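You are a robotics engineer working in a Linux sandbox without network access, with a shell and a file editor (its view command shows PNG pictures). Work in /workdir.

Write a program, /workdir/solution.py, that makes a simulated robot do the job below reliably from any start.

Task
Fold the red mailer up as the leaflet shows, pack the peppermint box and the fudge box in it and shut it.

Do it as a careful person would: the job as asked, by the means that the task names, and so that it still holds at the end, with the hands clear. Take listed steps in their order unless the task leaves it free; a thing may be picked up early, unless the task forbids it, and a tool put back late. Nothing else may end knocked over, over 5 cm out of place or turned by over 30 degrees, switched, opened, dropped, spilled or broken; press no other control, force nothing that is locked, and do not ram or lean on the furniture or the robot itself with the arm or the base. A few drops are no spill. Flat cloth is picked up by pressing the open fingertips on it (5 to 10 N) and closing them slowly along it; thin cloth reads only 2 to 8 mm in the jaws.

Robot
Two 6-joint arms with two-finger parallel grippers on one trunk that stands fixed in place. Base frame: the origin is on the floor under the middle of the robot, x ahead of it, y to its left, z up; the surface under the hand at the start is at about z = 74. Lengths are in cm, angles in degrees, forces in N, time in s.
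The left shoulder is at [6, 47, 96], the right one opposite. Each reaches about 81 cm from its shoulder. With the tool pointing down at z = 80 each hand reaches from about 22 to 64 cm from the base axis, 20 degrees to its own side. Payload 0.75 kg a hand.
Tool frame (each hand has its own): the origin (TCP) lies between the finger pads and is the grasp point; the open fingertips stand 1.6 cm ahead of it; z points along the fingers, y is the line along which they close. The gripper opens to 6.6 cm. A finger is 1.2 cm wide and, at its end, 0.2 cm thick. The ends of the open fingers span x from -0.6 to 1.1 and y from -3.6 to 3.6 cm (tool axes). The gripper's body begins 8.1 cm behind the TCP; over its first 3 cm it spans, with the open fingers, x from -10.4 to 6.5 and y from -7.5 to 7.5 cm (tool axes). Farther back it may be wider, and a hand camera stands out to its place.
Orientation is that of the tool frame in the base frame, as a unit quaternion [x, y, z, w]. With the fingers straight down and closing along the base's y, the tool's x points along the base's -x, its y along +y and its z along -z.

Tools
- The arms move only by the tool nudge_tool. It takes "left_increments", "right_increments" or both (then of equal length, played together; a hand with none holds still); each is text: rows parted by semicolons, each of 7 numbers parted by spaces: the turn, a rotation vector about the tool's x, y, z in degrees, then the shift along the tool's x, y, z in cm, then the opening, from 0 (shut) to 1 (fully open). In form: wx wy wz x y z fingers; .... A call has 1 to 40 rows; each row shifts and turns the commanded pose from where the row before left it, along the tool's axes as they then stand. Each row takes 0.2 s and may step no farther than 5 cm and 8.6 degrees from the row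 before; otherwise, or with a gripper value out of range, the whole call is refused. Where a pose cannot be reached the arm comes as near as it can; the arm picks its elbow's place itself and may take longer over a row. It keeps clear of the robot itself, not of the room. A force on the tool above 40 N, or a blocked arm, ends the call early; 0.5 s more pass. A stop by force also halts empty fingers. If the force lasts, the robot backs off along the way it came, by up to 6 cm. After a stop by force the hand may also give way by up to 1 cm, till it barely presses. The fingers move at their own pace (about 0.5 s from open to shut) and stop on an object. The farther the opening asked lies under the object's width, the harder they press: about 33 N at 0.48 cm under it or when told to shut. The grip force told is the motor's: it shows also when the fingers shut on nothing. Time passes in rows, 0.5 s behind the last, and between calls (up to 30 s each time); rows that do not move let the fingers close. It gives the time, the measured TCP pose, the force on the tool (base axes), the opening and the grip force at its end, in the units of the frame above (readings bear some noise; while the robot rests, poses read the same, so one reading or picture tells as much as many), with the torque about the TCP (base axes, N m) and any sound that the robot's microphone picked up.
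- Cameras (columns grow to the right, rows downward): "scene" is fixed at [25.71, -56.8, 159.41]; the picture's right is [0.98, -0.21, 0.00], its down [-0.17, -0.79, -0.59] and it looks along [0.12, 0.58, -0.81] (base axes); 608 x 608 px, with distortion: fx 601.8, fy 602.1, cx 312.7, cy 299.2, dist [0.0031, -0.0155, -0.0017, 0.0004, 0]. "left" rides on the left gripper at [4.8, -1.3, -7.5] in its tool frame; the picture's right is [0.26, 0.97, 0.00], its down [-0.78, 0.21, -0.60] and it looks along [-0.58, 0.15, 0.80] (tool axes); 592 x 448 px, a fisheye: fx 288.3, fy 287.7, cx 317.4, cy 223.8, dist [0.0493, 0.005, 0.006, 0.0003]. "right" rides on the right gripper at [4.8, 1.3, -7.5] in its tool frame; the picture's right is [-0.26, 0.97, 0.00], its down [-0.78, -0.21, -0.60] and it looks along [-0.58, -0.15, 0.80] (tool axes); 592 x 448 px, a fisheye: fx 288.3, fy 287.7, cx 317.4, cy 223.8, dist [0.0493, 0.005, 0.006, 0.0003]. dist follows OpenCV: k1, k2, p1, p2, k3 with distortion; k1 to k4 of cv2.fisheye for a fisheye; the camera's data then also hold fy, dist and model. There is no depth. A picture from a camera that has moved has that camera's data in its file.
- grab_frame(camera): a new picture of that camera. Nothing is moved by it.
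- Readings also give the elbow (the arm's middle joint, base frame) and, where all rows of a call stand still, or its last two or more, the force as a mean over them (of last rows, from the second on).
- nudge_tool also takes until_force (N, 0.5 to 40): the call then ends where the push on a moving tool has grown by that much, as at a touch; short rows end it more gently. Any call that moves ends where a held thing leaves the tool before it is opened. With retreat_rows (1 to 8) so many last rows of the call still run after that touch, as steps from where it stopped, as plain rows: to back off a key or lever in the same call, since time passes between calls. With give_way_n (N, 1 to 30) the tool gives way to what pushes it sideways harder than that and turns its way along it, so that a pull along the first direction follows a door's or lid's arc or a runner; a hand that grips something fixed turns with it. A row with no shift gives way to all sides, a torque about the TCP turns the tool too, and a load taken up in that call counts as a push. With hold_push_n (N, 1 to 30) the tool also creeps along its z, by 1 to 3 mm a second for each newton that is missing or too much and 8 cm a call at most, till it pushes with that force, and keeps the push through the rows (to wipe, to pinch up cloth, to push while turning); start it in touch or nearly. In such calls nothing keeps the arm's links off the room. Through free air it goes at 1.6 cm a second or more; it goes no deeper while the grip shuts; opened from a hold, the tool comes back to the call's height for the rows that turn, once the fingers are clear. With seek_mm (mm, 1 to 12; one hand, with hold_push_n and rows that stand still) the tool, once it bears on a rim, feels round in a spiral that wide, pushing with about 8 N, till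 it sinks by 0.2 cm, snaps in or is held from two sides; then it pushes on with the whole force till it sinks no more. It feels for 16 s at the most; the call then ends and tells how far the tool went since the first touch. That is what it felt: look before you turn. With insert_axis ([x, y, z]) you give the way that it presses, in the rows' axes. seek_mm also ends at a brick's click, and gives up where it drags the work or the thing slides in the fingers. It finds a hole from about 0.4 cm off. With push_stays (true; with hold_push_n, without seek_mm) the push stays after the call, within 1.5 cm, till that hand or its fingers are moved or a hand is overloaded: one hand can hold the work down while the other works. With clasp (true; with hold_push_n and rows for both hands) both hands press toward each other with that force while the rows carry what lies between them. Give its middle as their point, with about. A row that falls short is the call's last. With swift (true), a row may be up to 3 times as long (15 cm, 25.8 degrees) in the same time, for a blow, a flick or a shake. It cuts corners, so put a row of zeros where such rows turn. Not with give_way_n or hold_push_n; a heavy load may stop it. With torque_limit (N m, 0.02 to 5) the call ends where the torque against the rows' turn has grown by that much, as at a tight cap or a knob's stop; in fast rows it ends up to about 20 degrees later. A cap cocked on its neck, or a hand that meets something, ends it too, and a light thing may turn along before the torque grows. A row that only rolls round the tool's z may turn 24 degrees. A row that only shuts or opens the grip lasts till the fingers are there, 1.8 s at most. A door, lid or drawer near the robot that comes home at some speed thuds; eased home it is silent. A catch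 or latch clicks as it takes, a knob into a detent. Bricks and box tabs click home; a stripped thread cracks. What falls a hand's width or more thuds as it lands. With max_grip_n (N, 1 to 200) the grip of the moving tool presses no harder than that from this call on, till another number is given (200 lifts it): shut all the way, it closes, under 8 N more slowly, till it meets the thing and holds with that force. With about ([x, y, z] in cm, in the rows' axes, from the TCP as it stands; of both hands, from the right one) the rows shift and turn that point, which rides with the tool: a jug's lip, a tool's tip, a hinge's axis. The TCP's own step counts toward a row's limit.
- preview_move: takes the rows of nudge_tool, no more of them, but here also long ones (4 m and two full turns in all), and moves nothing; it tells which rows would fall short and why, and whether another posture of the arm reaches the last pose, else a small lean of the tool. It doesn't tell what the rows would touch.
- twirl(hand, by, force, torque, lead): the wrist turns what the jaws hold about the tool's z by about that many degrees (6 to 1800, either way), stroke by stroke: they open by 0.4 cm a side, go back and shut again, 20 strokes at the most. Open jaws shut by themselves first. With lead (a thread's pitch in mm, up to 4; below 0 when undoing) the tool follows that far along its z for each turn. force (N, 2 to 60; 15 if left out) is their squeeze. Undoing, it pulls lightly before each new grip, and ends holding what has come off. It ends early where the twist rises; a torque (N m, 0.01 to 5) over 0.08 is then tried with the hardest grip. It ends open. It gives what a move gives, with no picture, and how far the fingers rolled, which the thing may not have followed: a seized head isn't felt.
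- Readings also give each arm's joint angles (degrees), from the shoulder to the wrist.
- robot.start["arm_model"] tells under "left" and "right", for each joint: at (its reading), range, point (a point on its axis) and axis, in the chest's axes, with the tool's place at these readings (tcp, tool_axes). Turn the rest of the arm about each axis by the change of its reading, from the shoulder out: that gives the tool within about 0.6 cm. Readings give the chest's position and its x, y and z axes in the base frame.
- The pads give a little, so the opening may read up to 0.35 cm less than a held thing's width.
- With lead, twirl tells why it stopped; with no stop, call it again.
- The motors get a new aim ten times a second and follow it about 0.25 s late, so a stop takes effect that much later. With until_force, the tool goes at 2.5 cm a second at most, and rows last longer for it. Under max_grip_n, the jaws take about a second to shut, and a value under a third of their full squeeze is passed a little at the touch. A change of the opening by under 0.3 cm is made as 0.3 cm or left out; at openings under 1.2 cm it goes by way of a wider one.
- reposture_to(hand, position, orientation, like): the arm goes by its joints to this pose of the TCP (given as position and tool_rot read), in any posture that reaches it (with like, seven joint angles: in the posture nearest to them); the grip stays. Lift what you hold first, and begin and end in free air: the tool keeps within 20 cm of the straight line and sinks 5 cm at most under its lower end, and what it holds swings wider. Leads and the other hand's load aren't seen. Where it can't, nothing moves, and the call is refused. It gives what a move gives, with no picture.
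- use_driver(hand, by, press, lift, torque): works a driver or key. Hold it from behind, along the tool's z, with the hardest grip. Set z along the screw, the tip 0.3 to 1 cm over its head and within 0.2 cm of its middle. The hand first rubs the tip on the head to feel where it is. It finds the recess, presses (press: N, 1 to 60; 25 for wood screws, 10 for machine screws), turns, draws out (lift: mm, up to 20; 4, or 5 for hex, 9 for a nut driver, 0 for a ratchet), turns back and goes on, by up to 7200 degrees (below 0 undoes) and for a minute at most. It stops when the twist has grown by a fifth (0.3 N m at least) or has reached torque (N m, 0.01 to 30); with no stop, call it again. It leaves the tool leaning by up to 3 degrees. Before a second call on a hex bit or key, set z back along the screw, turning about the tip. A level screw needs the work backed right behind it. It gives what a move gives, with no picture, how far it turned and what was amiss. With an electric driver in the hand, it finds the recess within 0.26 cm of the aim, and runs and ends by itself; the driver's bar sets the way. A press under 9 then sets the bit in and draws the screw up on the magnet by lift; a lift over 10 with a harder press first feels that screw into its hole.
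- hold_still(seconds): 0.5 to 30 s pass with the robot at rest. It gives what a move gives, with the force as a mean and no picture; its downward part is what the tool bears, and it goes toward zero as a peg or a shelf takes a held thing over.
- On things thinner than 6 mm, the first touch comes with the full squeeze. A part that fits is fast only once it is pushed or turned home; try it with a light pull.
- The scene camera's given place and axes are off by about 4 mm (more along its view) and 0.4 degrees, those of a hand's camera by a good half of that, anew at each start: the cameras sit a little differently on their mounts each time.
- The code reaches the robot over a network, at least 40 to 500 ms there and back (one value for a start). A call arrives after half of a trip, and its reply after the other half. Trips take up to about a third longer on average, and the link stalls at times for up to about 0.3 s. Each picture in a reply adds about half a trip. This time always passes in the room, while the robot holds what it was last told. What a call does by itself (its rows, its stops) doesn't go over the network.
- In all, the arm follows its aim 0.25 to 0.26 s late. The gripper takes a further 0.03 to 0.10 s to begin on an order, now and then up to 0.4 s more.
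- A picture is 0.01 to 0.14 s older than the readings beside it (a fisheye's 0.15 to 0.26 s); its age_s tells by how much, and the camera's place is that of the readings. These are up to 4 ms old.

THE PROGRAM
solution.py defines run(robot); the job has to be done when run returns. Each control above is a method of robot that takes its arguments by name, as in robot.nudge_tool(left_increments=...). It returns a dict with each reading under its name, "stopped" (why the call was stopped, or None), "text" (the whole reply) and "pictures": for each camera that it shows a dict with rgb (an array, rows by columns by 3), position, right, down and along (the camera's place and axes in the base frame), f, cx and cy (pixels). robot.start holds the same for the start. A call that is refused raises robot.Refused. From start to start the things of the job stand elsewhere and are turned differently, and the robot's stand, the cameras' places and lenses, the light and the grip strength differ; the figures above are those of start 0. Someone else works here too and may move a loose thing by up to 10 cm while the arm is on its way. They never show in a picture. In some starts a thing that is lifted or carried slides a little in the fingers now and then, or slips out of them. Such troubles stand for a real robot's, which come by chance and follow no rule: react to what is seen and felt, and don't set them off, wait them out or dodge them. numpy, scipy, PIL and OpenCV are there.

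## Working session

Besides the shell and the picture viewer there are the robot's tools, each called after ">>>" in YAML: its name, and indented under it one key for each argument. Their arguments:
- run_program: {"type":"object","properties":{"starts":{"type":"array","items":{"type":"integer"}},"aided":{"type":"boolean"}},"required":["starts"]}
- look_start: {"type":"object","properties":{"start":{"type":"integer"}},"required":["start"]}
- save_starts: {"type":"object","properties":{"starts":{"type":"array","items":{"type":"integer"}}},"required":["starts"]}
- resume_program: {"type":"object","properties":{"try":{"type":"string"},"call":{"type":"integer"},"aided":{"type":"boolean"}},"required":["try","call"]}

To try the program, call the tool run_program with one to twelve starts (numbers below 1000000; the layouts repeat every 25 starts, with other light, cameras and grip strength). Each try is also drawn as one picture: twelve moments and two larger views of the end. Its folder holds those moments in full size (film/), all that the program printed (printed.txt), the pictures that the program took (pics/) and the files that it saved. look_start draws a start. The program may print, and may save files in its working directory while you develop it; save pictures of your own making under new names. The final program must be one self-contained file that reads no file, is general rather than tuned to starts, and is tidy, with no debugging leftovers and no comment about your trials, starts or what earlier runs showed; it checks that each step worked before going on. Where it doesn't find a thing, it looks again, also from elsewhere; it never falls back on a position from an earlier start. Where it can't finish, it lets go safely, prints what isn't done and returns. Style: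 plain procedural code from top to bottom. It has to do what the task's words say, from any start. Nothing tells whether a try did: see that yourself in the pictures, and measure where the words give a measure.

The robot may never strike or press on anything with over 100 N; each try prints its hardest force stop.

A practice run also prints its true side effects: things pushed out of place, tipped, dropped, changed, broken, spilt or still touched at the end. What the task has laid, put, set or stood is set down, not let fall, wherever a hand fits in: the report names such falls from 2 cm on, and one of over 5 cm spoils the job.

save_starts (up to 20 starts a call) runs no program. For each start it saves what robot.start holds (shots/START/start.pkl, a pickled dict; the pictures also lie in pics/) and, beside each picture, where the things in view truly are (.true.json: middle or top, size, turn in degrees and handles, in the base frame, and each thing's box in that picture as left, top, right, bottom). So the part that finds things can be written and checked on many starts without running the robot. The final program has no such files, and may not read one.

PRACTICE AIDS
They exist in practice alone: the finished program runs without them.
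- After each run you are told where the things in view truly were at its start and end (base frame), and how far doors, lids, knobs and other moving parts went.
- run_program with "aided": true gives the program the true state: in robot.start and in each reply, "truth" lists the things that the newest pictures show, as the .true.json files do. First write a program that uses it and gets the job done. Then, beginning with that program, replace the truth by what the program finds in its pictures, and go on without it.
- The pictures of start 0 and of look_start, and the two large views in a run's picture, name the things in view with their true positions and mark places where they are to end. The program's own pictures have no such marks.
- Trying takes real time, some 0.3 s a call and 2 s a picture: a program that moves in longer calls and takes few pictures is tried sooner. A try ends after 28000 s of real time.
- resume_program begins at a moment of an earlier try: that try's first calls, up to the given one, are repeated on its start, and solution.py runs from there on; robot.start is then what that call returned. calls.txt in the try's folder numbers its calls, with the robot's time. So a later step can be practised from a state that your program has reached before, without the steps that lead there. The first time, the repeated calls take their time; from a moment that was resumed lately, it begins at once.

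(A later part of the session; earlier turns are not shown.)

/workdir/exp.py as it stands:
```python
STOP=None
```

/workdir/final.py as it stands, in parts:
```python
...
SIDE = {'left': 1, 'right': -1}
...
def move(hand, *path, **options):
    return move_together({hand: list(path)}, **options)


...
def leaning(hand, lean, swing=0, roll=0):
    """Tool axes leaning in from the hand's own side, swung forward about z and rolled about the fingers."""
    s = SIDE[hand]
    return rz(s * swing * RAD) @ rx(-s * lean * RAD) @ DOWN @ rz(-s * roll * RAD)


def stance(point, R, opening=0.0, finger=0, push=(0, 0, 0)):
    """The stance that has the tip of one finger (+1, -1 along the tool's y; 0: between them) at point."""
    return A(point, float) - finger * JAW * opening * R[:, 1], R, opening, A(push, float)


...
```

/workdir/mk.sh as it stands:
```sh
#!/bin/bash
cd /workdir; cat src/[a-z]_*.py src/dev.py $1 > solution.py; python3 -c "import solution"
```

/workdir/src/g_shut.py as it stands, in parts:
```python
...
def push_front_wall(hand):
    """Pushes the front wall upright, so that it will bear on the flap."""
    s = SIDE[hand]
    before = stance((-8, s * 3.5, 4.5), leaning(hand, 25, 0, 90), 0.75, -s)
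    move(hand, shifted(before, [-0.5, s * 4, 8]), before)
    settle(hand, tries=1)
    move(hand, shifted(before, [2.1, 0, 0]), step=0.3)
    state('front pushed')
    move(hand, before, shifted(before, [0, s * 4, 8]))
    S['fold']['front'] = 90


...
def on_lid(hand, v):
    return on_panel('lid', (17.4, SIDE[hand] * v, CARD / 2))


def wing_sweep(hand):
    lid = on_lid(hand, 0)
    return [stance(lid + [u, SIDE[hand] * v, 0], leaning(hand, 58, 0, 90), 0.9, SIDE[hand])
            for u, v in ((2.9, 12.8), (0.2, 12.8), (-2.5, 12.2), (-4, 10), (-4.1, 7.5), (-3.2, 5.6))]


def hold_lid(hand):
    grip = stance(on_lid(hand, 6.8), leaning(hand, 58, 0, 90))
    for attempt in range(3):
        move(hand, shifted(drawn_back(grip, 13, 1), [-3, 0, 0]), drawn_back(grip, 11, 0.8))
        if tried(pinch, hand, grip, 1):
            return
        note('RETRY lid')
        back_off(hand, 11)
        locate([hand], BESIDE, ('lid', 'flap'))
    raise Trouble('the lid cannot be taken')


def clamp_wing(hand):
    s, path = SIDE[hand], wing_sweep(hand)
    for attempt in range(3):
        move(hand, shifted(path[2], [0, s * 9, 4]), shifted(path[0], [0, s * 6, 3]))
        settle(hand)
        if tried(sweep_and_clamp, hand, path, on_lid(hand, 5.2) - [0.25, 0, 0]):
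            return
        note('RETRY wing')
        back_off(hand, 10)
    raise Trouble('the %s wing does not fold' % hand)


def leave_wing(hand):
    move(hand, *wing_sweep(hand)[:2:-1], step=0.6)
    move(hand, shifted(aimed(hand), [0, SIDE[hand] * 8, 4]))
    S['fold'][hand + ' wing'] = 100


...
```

```bash
cd /workdir && cat src/c_see.py
```

```text
# ---------------------------------------------------------------- the mailer's shape
CARD = 0.3
FLOOR, EAR, SIDE_WALL, WING = 5.65, 9.49, 9.82, 8.7


def both_halves(points):
    return points + [(u, -v) for u, v in points[::-1]]


def panel_table():
    """For each panel of the flat blank: its parent, a point of its crease, its outward direction, its outline."""
    table = {'floor': (None, (FLOOR, 0), (-1, 0), both_halves([(-FLOOR, SIDE_WALL), (FLOOR, SIDE_WALL)])),
             'front': ('floor', (-FLOOR, 0), (-1, 0), both_halves([(-11.97, 9.7), (-FLOOR, 9.7)])),
             'back': ('floor', (FLOOR, 0), (1, 0), both_halves([(FLOOR, 9.7), (11.96, 9.7)])),
             'lid': ('back', (11.96, 0), (1, 0), both_halves([(11.96, 8.9), (23, 8.9)])),
             'flap': ('lid', (23, 0), (1, 0),
                      both_halves([(23, 8.36), (26.75, 8.35), (27.56, 7.99), (28.48, 7.18), (28.8, 6.37)]))}
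    ear = [(5.95, EAR), (5.95, 14.4), (6.3, 14.87), (10.17, 14.87), (11.57, 12.45), (11.76, 9.81), (11.76, EAR)]
    wing = [(12.1, WING), (12.34, 9.82), (12.95, 11), (13.94, 12.2), (16.82, 14.25), (20.44, 14.23), (22.41, WING)]
    for hand, s in SIDE.items():
        for name, parent, crease, outline in (
                ('front ear', 'front', EAR, [(-u, v) for u, v in ear]), ('back ear', 'back', EAR, ear),
                ('wing', 'lid', WING, wing),
                ('outer', 'floor', SIDE_WALL, [(-5.84, SIDE_WALL), (-5.81, 16.13), (5.81, 16.13), (5.84, SIDE_WALL)]),
                ('top', hand + ' outer', 16.13, [(-5.42, 16.13), (-5.4, 16.8), (5.4, 16.8), (5.42, 16.13)]),
                ('inner', hand + ' top', 16.8, [(-5.38, 16.8), (-5.12, 23.07), (5.12, 23.07), (5.38, 16.8)])):
            table[hand + ' ' + name] = parent, (0, s * crease), (0, s), [(u, s * v) for u, v in outline]
    return table


def rim_of(outline):
    """Points round a panel's two faces, and the rim's direction at each."""
    points, ways = [], []
    for a, b in zip(A(outline), np.roll(outline, -1, 0)):
        n = int(np.linalg.norm(b - a) / 0.5) + 1
        points += [a + (b - a) * i / n for i in range(n)]
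        ways += [unit(b - a) * (0 < i < n and n > 2) for i in range(n)]
    return (A([[*p, z] for z in (0, CARD) for p in points]), A([[*w, 0] for z in (0, CARD) for w in ways]))


PANELS = panel_table()
RIMS = {name: rim_of(PANELS[name][3]) for name in PANELS}


def panel_frames(fold):
    """Turn and shift of each panel from its place in the flat blank, for crease angles in degrees."""
    frames = {None: (np.eye(3), np.zeros(3))}
    for name, (parent, crease, outward, _) in PANELS.items():
        R0, t0 = frames[parent]
        R, pivot = turned(A([outward[1], -outward[0], 0]) * fold.get(name, 0) * RAD), A([*crease, CARD / 2])
        frames[name] = R0 @ R, t0 + R0 @ (pivot - R @ pivot)
    return frames


def on_panel(name, point, **changed):
    """Where a point of the flat blank is, with the creases as known or as changed."""
    R, t = panel_frames({**S['fold'], **changed})[name]
    return R @ A(point, float) + t


def riding(name, st, **changed):
    """A stance given on the flat blank, carried along with a panel."""
    R, t = panel_frames({**S['fold'], **changed})[name]
    return R @ st[0] + t, R @ st[1], st[2], R @ st[3]


def rim_points(fold):
    frames = panel_frames(fold)
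    return (np.vstack([points @ frames[name][0].T + frames[name][1] for name, (points, _) in RIMS.items()]),
            np.vstack([ways @ frames[name][0].T for name, (_, ways) in RIMS.items()]))


def place_mailer(x, y, angle):
    S['origin'], S['axes'] = A([x, y, S['origin'][2]]), rz(angle)


def mailer_place():
    return A([*S['origin'][:2], np.arctan2(S['axes'][1, 0], S['axes'][0, 0])])


# ---------------------------------------------------------------- seeing
def pixels(cam, q):
    """Picture places of points given in the camera's axes."""
    d = cam['dist']
    if cam['model'] == 'fisheye':
        r = np.hypot(q[..., 0], q[..., 1]) + 1e-9
        a = np.arctan2(r, q[..., 2])
        b = np.minimum(a, 1.5) ** 2
        k = a * (1 + b * (d[0] + b * (d[1] + b * (d[2] + b * d[3])))) / r
        x, y = q[..., 0] * k, q[..., 1] * k
    else:
        x, y = q[..., 0] / q[..., 2], q[..., 1] / q[..., 2]
        r2 = np.minimum(x * x + y * y, 2)
        k = 1 + d[0] * r2 + d[1] * r2 ** 2 + d[4] * r2 ** 3
        x, y = x * k + 2 * d[2] * x * y + d[3] * (r2 + 2 * x * x), y * k + d[2] * (r2 + 2 * y * y) + 2 * d[3] * x * y
    return np.stack([cam['f'] * x + cam['cx'], cam['fy'] * y + cam['cy']], -1)


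def camera_pose(view):
    """Where the camera truly was, in the base frame, by the calibration so far."""
    p = A(view['position'], float)
    R = Rot.from_matrix(np.stack([view['right'], view['down'], view['along']], 1)).as_matrix()
    if view['name'] == 'scene':
        shift = S['scene_shift']
        return p + shift[:3], turned(shift[3:]) @ R
    arm = S['arm'][view['name']]
    p0, R0 = chain(view['name'], view['q'])[:2]
    p1, R1 = chain(view['name'], view['q'] + arm['offset'])[:2]
    p, R = p1 + R1 @ R0.T @ (p - p0), R1 @ R0.T @ R
    return p + R @ arm['mount'][:3], R @ turned(arm['mount'][3:])


def camera_at_mailer(view):
    p, R = camera_pose(view)
    return S['axes'].T @ (p - S['origin']), S['axes'].T @ R


def prepared(picture, name):
    """The picture with maps of what is red and of what is too light to be the robot."""
    view = dict(picture, name=name, q=None if name == 'scene' else read_joints(name))
    rgb = view['rgb'].astype(np.float32)
    view['red'] = cv2.GaussianBlur((rgb[..., 0] - np.maximum(rgb[..., 1], 0.9 * rgb[..., 2])) / (rgb[..., 0] + 25),
                                   (0, 0), 0.7)
    grey, card = rgb.mean(2), view['red'] > 0.35
    view['light'] = (grey > 0.75 * (np.median(grey[card]) if card.any() else 70)).astype(np.float32)
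    view['votes'] = np.where(view['red'] > 0.33, 1, -view['light'] * (view['red'] < 0.25))
    return view


def look(*names):
    """Takes a picture with each camera once the arms are at rest."""
    wait(0.5)
    return [prepared(heed(S['robot'].grab_frame(camera=name))['pictures'][name], name) for name in names]


def sample(image, uv):
    return map_coordinates(image, [uv[..., 1], uv[..., 0]], order=1, mode='constant', cval=np.nan)


def find_blank(views):
    """Slides the flat blank's shape over a plan of what is red; returns how well it fits."""
    cell = 0.5
    X, Y = np.meshgrid(np.arange(-10, 90, cell), np.arange(-60, 60, cell), indexing='ij')
    table = np.stack([X, Y, np.full(X.shape, S['origin'][2] + CARD)], -1)
    votes = np.zeros(X.shape, np.float32)
    for view in views:
        p, R = camera_pose(view)
        q = (table - p) @ R
        votes += (q[..., 2] > 1) * np.nan_to_num(sample(view['votes'], pixels(view, q)))
    votes = np.clip(votes, -1, 1)
    best = (-np.inf,)
    for angle in np.arange(-180, 180, 3) * RAD:
        shape = np.zeros((133, 133), np.float32)
        for panel in PANELS.values():
            cv2.fillPoly(shape, [np.round((panel[3] @ rz(angle)[:2, :2].T)[:, ::-1] / cell + 66).astype(np.int32)], 1)
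        shape = 2 * shape - cv2.dilate(shape, np.ones((9, 9)))
        score = cv2.matchTemplate(votes, shape, cv2.TM_CCORR) / np.abs(shape).sum()
        i, j = np.unravel_index(score.argmax(), score.shape)
        best = max(best, (score[i, j], X[i + 66, 0], Y[0, j + 66], angle))
    place_mailer(*best[1:])
    return best[0]


def drawn(view, uv):
    """The mailer's shape in the picture, from the picture places of its rim points."""
    mask, first = np.zeros(view['red'].shape, np.uint8), 0
    for points, _ in RIMS.values():
        under, over = np.round(uv[first:first + len(points)] * 16).astype(np.int32).reshape(2, -1, 2)
        first += len(points)
        for shape in ([under], [over], [under, over]):
            cv2.fillPoly(mask, shape, 1, shift=4)
    return mask.astype(np.float32)


def red_edges(view, p, R, reach):
    """Rim points that stand against the background, where red ends near each, and the edge's normal."""
    points, ways = rim_points(S['fold'])
    uv = pixels(view, (points - p) @ R)
    mask = drawn(view, uv)
    along = pixels(view, (points + 0.05 * ways - p) @ R) - uv
    n = along[:, ::-1] * [1, -1] / (np.linalg.norm(along, axis=1)[:, None] + 1e-9)
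    n *= np.sign(sample(mask, uv - 2 * n) - sample(mask, uv + 2 * n))[:, None]
    n = np.nan_to_num(n)
    chosen = np.flatnonzero((sample(mask, uv + 1.5 * n) < 0.3) & (sample(mask, uv + 5 * n) < 0.1)
                            & (sample(mask, uv - 4 * n) > 0.9))
    uv, n = uv[chosen], n[chosen]
    s = np.arange(-reach - 3, reach + 3.01, 0.5)
    lines = uv[:, None] + s[None, :, None] * n[:, None]
    red, light = sample(view['red'], lines), np.nan_to_num(sample(view['light'], lines))
    drop = np.nan_to_num(red[:, :-8] - red[:, 8:]) * (light[:, 8:] > 0.5) * (np.nan_to_num(red[:, :-8]) > 0.3)
    i, j = np.arange(len(uv)), np.argmax(drop * (1 - 0.3 * np.abs(s[4:-4]) / (reach + 3)), 1)
    near = red[i[:, None], np.clip(j[:, None] + np.arange(-1, 10), 0, len(s) - 1)]
    share = np.clip((near - near[:, -1:]) / (near[:, :1] - near[:, -1:] + 1e-9), 0, 1)
    offset = s[j + 4] - 2.75 + 0.5 * share.sum(1)
    found = (drop[i, j] > 0.2) & np.isfinite(offset)
    return chosen[found], (uv + np.nan_to_num(offset)[:, None] * n)[found], n[found]


def edge_misses(view, p, R, points):
    chosen, uv, n = view['edges']
    return ((pixels(view, (points[chosen] - p) @ R) - uv) * n).sum(1)


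def robust_fit(misses, x, spread, scale, rounds=4):
    """Gauss-Newton on misses(x), blind to misses far over scale, with x held near 0 by its spread."""
    prior = np.diag(1 / A(spread) ** 2)
    for _ in range(rounds):
        r = misses(x)
        J = np.stack([(misses(x + 1e-5 * e) - r) / 1e-5 for e in np.eye(len(x))], 1)
        w = 1 / (1 + (r / scale) ** 2) / scale ** 2
        x = x - np.linalg.solve(J.T @ (J * w[:, None]) + prior, J.T @ (w * r) + prior @ x)
    return x


def match_blank(view):
    """Fits the camera's pose to the flat blank and keeps the edges that agree; False if too few do."""
    p, R = camera_at_mailer(view)
    points, x = rim_points(S['fold'])[0], np.zeros(6)

    def misses(x):
        return edge_misses(view, p + x[:3], turned(x[3:]) @ R, points)
    for reach in (36, 30, 20, 12, 8, 5, 3, 3):
        view['edges'] = red_edges(view, p + x[:3], turned(x[3:]) @ R, reach)
        if len(view['edges'][0]) < 30:
            return False
        x = robust_fit(misses, x, [1.5, 1.5, 1, 0.06, 0.06, 0.06], reach / 4)
    close = np.abs(misses(x)) < 0.8
    view['edges'] = [column[close] for column in view['edges']]
    return close.sum() >= 70 and close.mean() > 0.7


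def calibrate(views):
    """Fits joint offsets, camera mounts and the blank's place; returns how many views then agree."""
    place, points = mailer_place(), rim_points(S['fold'])[0]

    def misses(x):
        for i, hand in enumerate(HANDS):
            S['arm'][hand].update(offset=x[12 * i:12 * i + 6], mount=x[12 * i + 6:12 * i + 12])
        S['scene_shift'] = x[24:30]
        place_mailer(*(place + x[30:]))
        return [edge_misses(view, *camera_at_mailer(view), points) for view in views]
    arm = [0.7 * RAD] * 3 + [2 * RAD] * 3 + [0.2] * 3 + [0.2 * RAD] * 3
    spread = arm + arm + [0.6] * 3 + [0.4 * RAD] * 3 + [5, 5, 0.2]
    x = np.zeros(len(spread))
    for scale in (20, 5, 1.5):
        x = robust_fit(lambda x: np.concatenate(misses(x)), x, A(spread) / 4, scale, rounds=2)
    note('calibrated', A([np.median(np.abs(each)) for each in misses(x)]))
    return sum(np.median(np.abs(each)) < 1 for each in misses(x))


def overlap(views, fold):
    """How much red, less background, the mailer's shape covers with these crease angles."""
    points, score = rim_points(fold)[0], 0
    for view in views:
        p, R = camera_at_mailer(view)
        score += (drawn(view, pixels(view, (points - p) @ R)) * view['votes']).sum()
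    return score


def scan(views, *choices):
    """From each list of dicts of crease angles, takes on the one that suits the pictures best."""
    for options in choices:
        S['fold'].update(max(options, key=lambda option: overlap(views, {**S['fold'], **option})))


def fit_widely(views):
    """Tries the mailer's shape at places all round the known one and takes the best."""
    def score(place):
        place_mailer(*place)
        return overlap(views, S['fold'])
    shifts = np.arange(-10, 11, 2.5)
    places = [mailer_place() + [x, y, angle * RAD] for x in shifts for y in shifts for angle in (-16, 0, 16)]
    place_mailer(*max(places, key=score))


def fit_roughly(views):
    """Shifts and turns the mailer step by step while its shape covers more red."""
    place = mailer_place()

    def score(x):
        place_mailer(*(place + x * [1, 1, 3 * RAD]))
        return overlap(views, S['fold']) - 12 * x @ x
    x = np.zeros(3)
    best = score(x)
    for size in (2, 1, 0.5, 0.25):
        for _ in range(8):
            before = best
            for change in np.vstack([np.eye(3), -np.eye(3)]) * size:
                value = score(x + change)
                if value > best:
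                    best, x = value, x + change
            if best == before:
                break
    score(x)


def fit_mailer(views, creases=()):
    """Fits the mailer's place and the named creases to the pictures; tells for each edge whether it agrees."""
    place, fold = mailer_place(), dict(S['fold'])
    cameras = [camera_pose(view) for view in views]

    def misses(x):
        place_mailer(*(place + x[:3]))
        S['fold'].update({name: fold[name] + change / RAD for name, change in zip(creases, x[3:])})
        points = rim_points(S['fold'])[0] @ S['axes'].T + S['origin']
        return np.concatenate([edge_misses(view, *camera, points) for view, camera in zip(views, cameras)])
    x = np.zeros(3 + len(creases))
    for reach in (24, 16, 10, 6, 4, 3):
        for view in views:
            view['edges'] = red_edges(view, *camera_at_mailer(view), reach)
        x = robust_fit(misses, x, [0.4, 0.4, 0.03] + [0.06] * len(creases), max(reach / 4, 1.2), rounds=3)
        close = np.abs(misses(x)) < 2
    return close
```

```bash
cd /workdir && cp -r src src_072 && python3 - <<'E'
p='src/g_shut.py'; s=open(p).read()
old=s[s.index("def wing_sweep(hand):"):s.index("def hold_lid(hand):")]
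new='''def round_wing(hand, *points):
    """Stances with one fingertip at some points before the upright lid and the other finger behind it."""
    s = SIDE[hand]
    return [stance(on_lid(hand, v) + [u, 0, 0], leaning(hand, 58, 0, 90), 0.9, s) for u, v in points]


'''
s=s.replace(old,new)
s=s.replace('''    s, path = SIDE[hand], wing_sweep(hand)
''','''    s = SIDE[hand]
    path = round_wing(hand, (2.9, 12.8), (0.2, 12.8), (-2.5, 12.2), (-4, 10), (-4.1, 7.5), (-3.2, 5.6))
''')
s=s.replace('''    move(hand, *wing_sweep(hand)[:2:-1], step=0.6)
''','''    move(hand, *round_wing(hand, (-2, 6), (-3, 7.3), (-3.3, 9), (-3.3, 10.5)), step=0.6)
''')
open(p,'w').write(s)
E
diff src_072/g_shut.py src/g_shut.py; ./mk.sh exp.py; python3 fake.py wings shut | tail -15
```

```text
57,60c57,60
< def wing_sweep(hand):
<     lid = on_lid(hand, 0)
<     return [stance(lid + [u, SIDE[hand] * v, 0], leaning(hand, 58, 0, 90), 0.9, SIDE[hand])
<             for u, v in ((2.9, 12.8), (0.2, 12.8), (-2.5, 12.2), (-4, 10), (-4.1, 7.5), (-3.2, 5.6))]
---
> def round_wing(hand, *points):
>     """Stances with one fingertip at some points before the upright lid and the other finger behind it."""
>     s = SIDE[hand]
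>     return [stance(on_lid(hand, v) + [u, 0, 0], leaning(hand, 58, 0, 90), 0.9, s) for u, v in points]
76c76,77
<     s, path = SIDE[hand], wing_sweep(hand)
---
>     s = SIDE[hand]
>     path = round_wing(hand, (2.9, 12.8), (0.2, 12.8), (-2.5, 12.2), (-4, 10), (-4.1, 7.5), (-3.2, 5.6))
88c89
<     move(hand, *wing_sweep(hand)[:2:-1], step=0.6)
---
>     move(hand, *round_wing(hand, (-2, 6), (-3, 7.3), (-3.3, 9), (-3.3, 10.5)), step=0.6)
pack2   t= 814  l: lo[-17   0  50 -48] hi[26 85 69 29] jump4 plat10.9 r: lo[-17 -25  31 -88] hi[51  8 69 51] jump5 plat10.5 apart 4.8 set_grip
flap    t= 881  l: lo[ -16    1   28 -109] hi[ 45 150  85 126] jump5 plat4.5 r: lo[-15 -52  39 -82] hi[34 -2 68 24] jump4 plat3.2 apart 3.4 push_front_wall
wings   t= 940  l: lo[ 14  68  48 -41] hi[ 40 129  63  65] jump4 plat12.2 r: lo[ 10 -52  39 -83] hi[40 81 63 65] jump4 plat3.2 apart 10.2 leave_wing
     ('right', 'set_grip') 0.3 [-1.2 -9.5  4. ] F 0.3(f-1 d4.5); q[62, 34, 102, -52, 39, -78]
     ('left', 'sweep_and_clamp') -0.1 [ 5.8  5.2 11.9] L -0.1(f-1 d5.8); T 0.7(f-1 d5.8); lw -0.1(f-1 d9.2); q[31, 37, 93, 80, 48, 63]
     ('right', 'sweep_and_clamp') -0.1 [ 5.8 -5.2 11.9] L -0.1(f+1 d5.8); T 0.7(f+1 d5.8); rw -0.1(f+1 d9.2); q[31, 37, 93, 80, 48, 63]
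     ('left', 'leave_wing') 0.7 [ 6.2  5.5 11.9] L 0.7(f+1 d3.0); lw 0.7(rail d9.7); q[30, 37, 92, 79, 48, 64]
     ('right', 'leave_wing') 0.7 [ 6.2 -5.5 11.9] L 0.7(f-1 d3.0); rw 0.7(rail d9.7); q[30, 37, 92, 79, 48, 64]
shut    t=1178  l: lo[ -1 -97  18 -82] hi[46 88 87 56] jump5 plat2.1 r: lo[-17   0  49 -51] hi[26 88 69 53] jump5 plat10.8 apart 13.0 press_lid
     ('left', 'pinch') -0.1 [-1.2  9.5  4. ] F 0.3(f+1 d4.5); lfe -0.1(f+1 d3.8); lo -0.1(f-1 d4.0); lt -0.1(f+1 d4.5); li -0.1(f+1 d4.2); q[64, 33, 104, -53, 39, -75]
     ('left', 'carry_to') 0.2 [-3.1  9.5  4.4] F -0.1(f+1 d3.0); lfe -0.1(f+1 d2.8); lo -0.1(f-1 d3.0); lt -0.1(f+1 d3.0); li -0.1(f+1 d2.8); platform 1.2(big); q[66, 31, 106, -53, 40, -73]
     ('left', 'set_grip') 0.3 [-1.2  9.5  4. ] F 0.3(f+1 d4.5); q[64, 33, 104, -53, 39, -75]
     ('left', 'tuck_in') -0.1 [-5.1  1.5  6.2] L -0.1(rail d10.9); T -0.1(rail d10.9); lw 0.1(rail d10.3); q[58, 30, 100, 13, 24, -46]
     ('left', 'lift_off') -0.1 [-5.1  1.5 11.7] T -0.1(f+1 d4.8); q[58, 24, 98, 10, 32, -42]
```

>>> resume_program:
  try: "072_start24"
  call: 516
  aided: true

```text
start 24: the program ran to its end; ended at 1293 s after 80 calls; force stops 0; side effects: none; picture: runs/073_start24/film.png
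truly, at the start (base frame, cm): red mailer middle [34.5, -5.9, 74.1], turned -66.0 degrees; peppermint box middle [28.9, 25.2, 74.8], turned 26.0 degrees; red mailer inside top [34.9, -5.8, 74.3], turned -66.0 degrees; fudge box middle [39.6, -42.0, 74.9], turned -126.0 degrees; red mailer left back ear middle [37.5, 8.6, 74.1], turned to 0.0 degrees (shut 90.0, open 0.0); red mailer left outer wall middle [29.2, 5.9, 74.1], turned to -0.0 degrees (shut 90.0, open 0.0); red mailer left wall top middle [27.8, 9.1, 74.1], turned to 0.0 degrees (shut 90.0, open 0.0); red mailer right inner wall middle [42.7, -24.1, 74.1], turned to 0.0 degrees (shut 90.0, open 0.0); red mailer left inner wall middle [26.4, 12.2, 74.1], turned to 0.0 degrees (shut 90.0, open 0.0); red mailer back wall middle [42.6, -2.3, 74.1], turned to -0.0 degrees (shut 90.0, open 0.0); red mailer left lid wing middle [46.0, 11.3, 74.1], turned to 0.0 degrees (shut 90.0, open 0.0); red mailer right wall top middle [41.3, -21.0, 74.1], turned to 0.0 degrees (shut 90.0, open 0.0); red mailer left front ear middle [21.7, 1.5, 74.1], turned to -0.0 degrees (shut 90.0, open 0.0); red mailer right front ear middle [31.5, -20.4, 74.1], turned to -0.0 degrees (shut 90.0, open 0.0); red mailer right outer wall middle [39.9, -17.8, 74.1], turned to -0.0 degrees (shut 90.0, open 0.0); red mailer lid middle [50.5, 1.2, 74.1], turned to -0.0 degrees (shut 90.0, open 0.0)
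truly, at the end (base frame, cm): red mailer right wall top middle [37.9, -10.0, 80.5], turned to 83.5 degrees (shut 90.0, open 0.0); red mailer left wall top middle [37.9, 9.0, 80.5], turned to 88.0 degrees (shut 90.0, open 0.0); red mailer right outer wall middle [37.9, -10.4, 77.3], turned to 89.6 degrees (shut 90.0, open 0.0); red mailer right inner wall middle [37.9, -9.7, 77.4], turned to 95.8 degrees (shut 90.0, open 0.0); red mailer left outer wall middle [37.9, 9.3, 77.3], turned to 89.6 degrees (shut 90.0, open 0.0); red mailer right lid wing middle [38.0, -8.8, 77.9], turned to 100.6 degrees (shut 90.0, open 0.0); red mailer left inner wall middle [37.9, 8.6, 77.4], turned to 91.3 degrees (shut 90.0, open 0.0); red mailer left lid wing middle [38.0, 7.7, 78.0], turned to 103.1 degrees (shut 90.0, open 0.0); red mailer lid middle [38.0, -0.5, 80.2], turned to 91.5 degrees (shut 90.0, open 0.0); red mailer front wall middle [32.2, -0.5, 77.3], turned to 89.5 degrees (shut 90.0, open 0.0); red mailer tuck flap middle [32.5, -0.5, 77.2], turned to 88.1 degrees (shut 90.0, open 0.0); red mailer back wall middle [43.5, -0.5, 77.3], turned to 90.9 degrees (shut 90.0, open 0.0)
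truly, parts that move: red mailer left back ear turns from 90 (shut) to 0 (open) degrees: 0 at the start, 0 to 172 on the way, 89.6 at the end; red mailer left outer wall turns from 90 (shut) to 0 (open) degrees: -0 at the start, -0 to 90.7 on the way, 89.6 at the end; red mailer left wall top turns from 90 (shut) to 0 (open) degrees: 0 at the start, 0 to 98.9 on the way, 88 at the end; red mailer right inner wall turns from 90 (shut) to 0 (open) degrees: 0 at the start, 0 to 109.5 on the way, 95.8 at the end; red mailer left inner wall turns from 90 (shut) to 0 (open) degrees: 0 at the start, 0 to 109.3 on the way, 91.3 at the end; red mailer back wall turns from 90 (shut) to 0 (open) degrees: -0 at the start, -0 to 90.9 on the way, 90.9 at the end; red mailer left lid wing turns from 90 (shut) to 0 (open) degrees: 0 at the start, 0 to 172 on the way, 103.1 at the end; red mailer right wall top turns from 90 (shut) to 0 (open) degrees: 0 at the start, -0.1 to 94.9 on the way, 83.5 at the end
```

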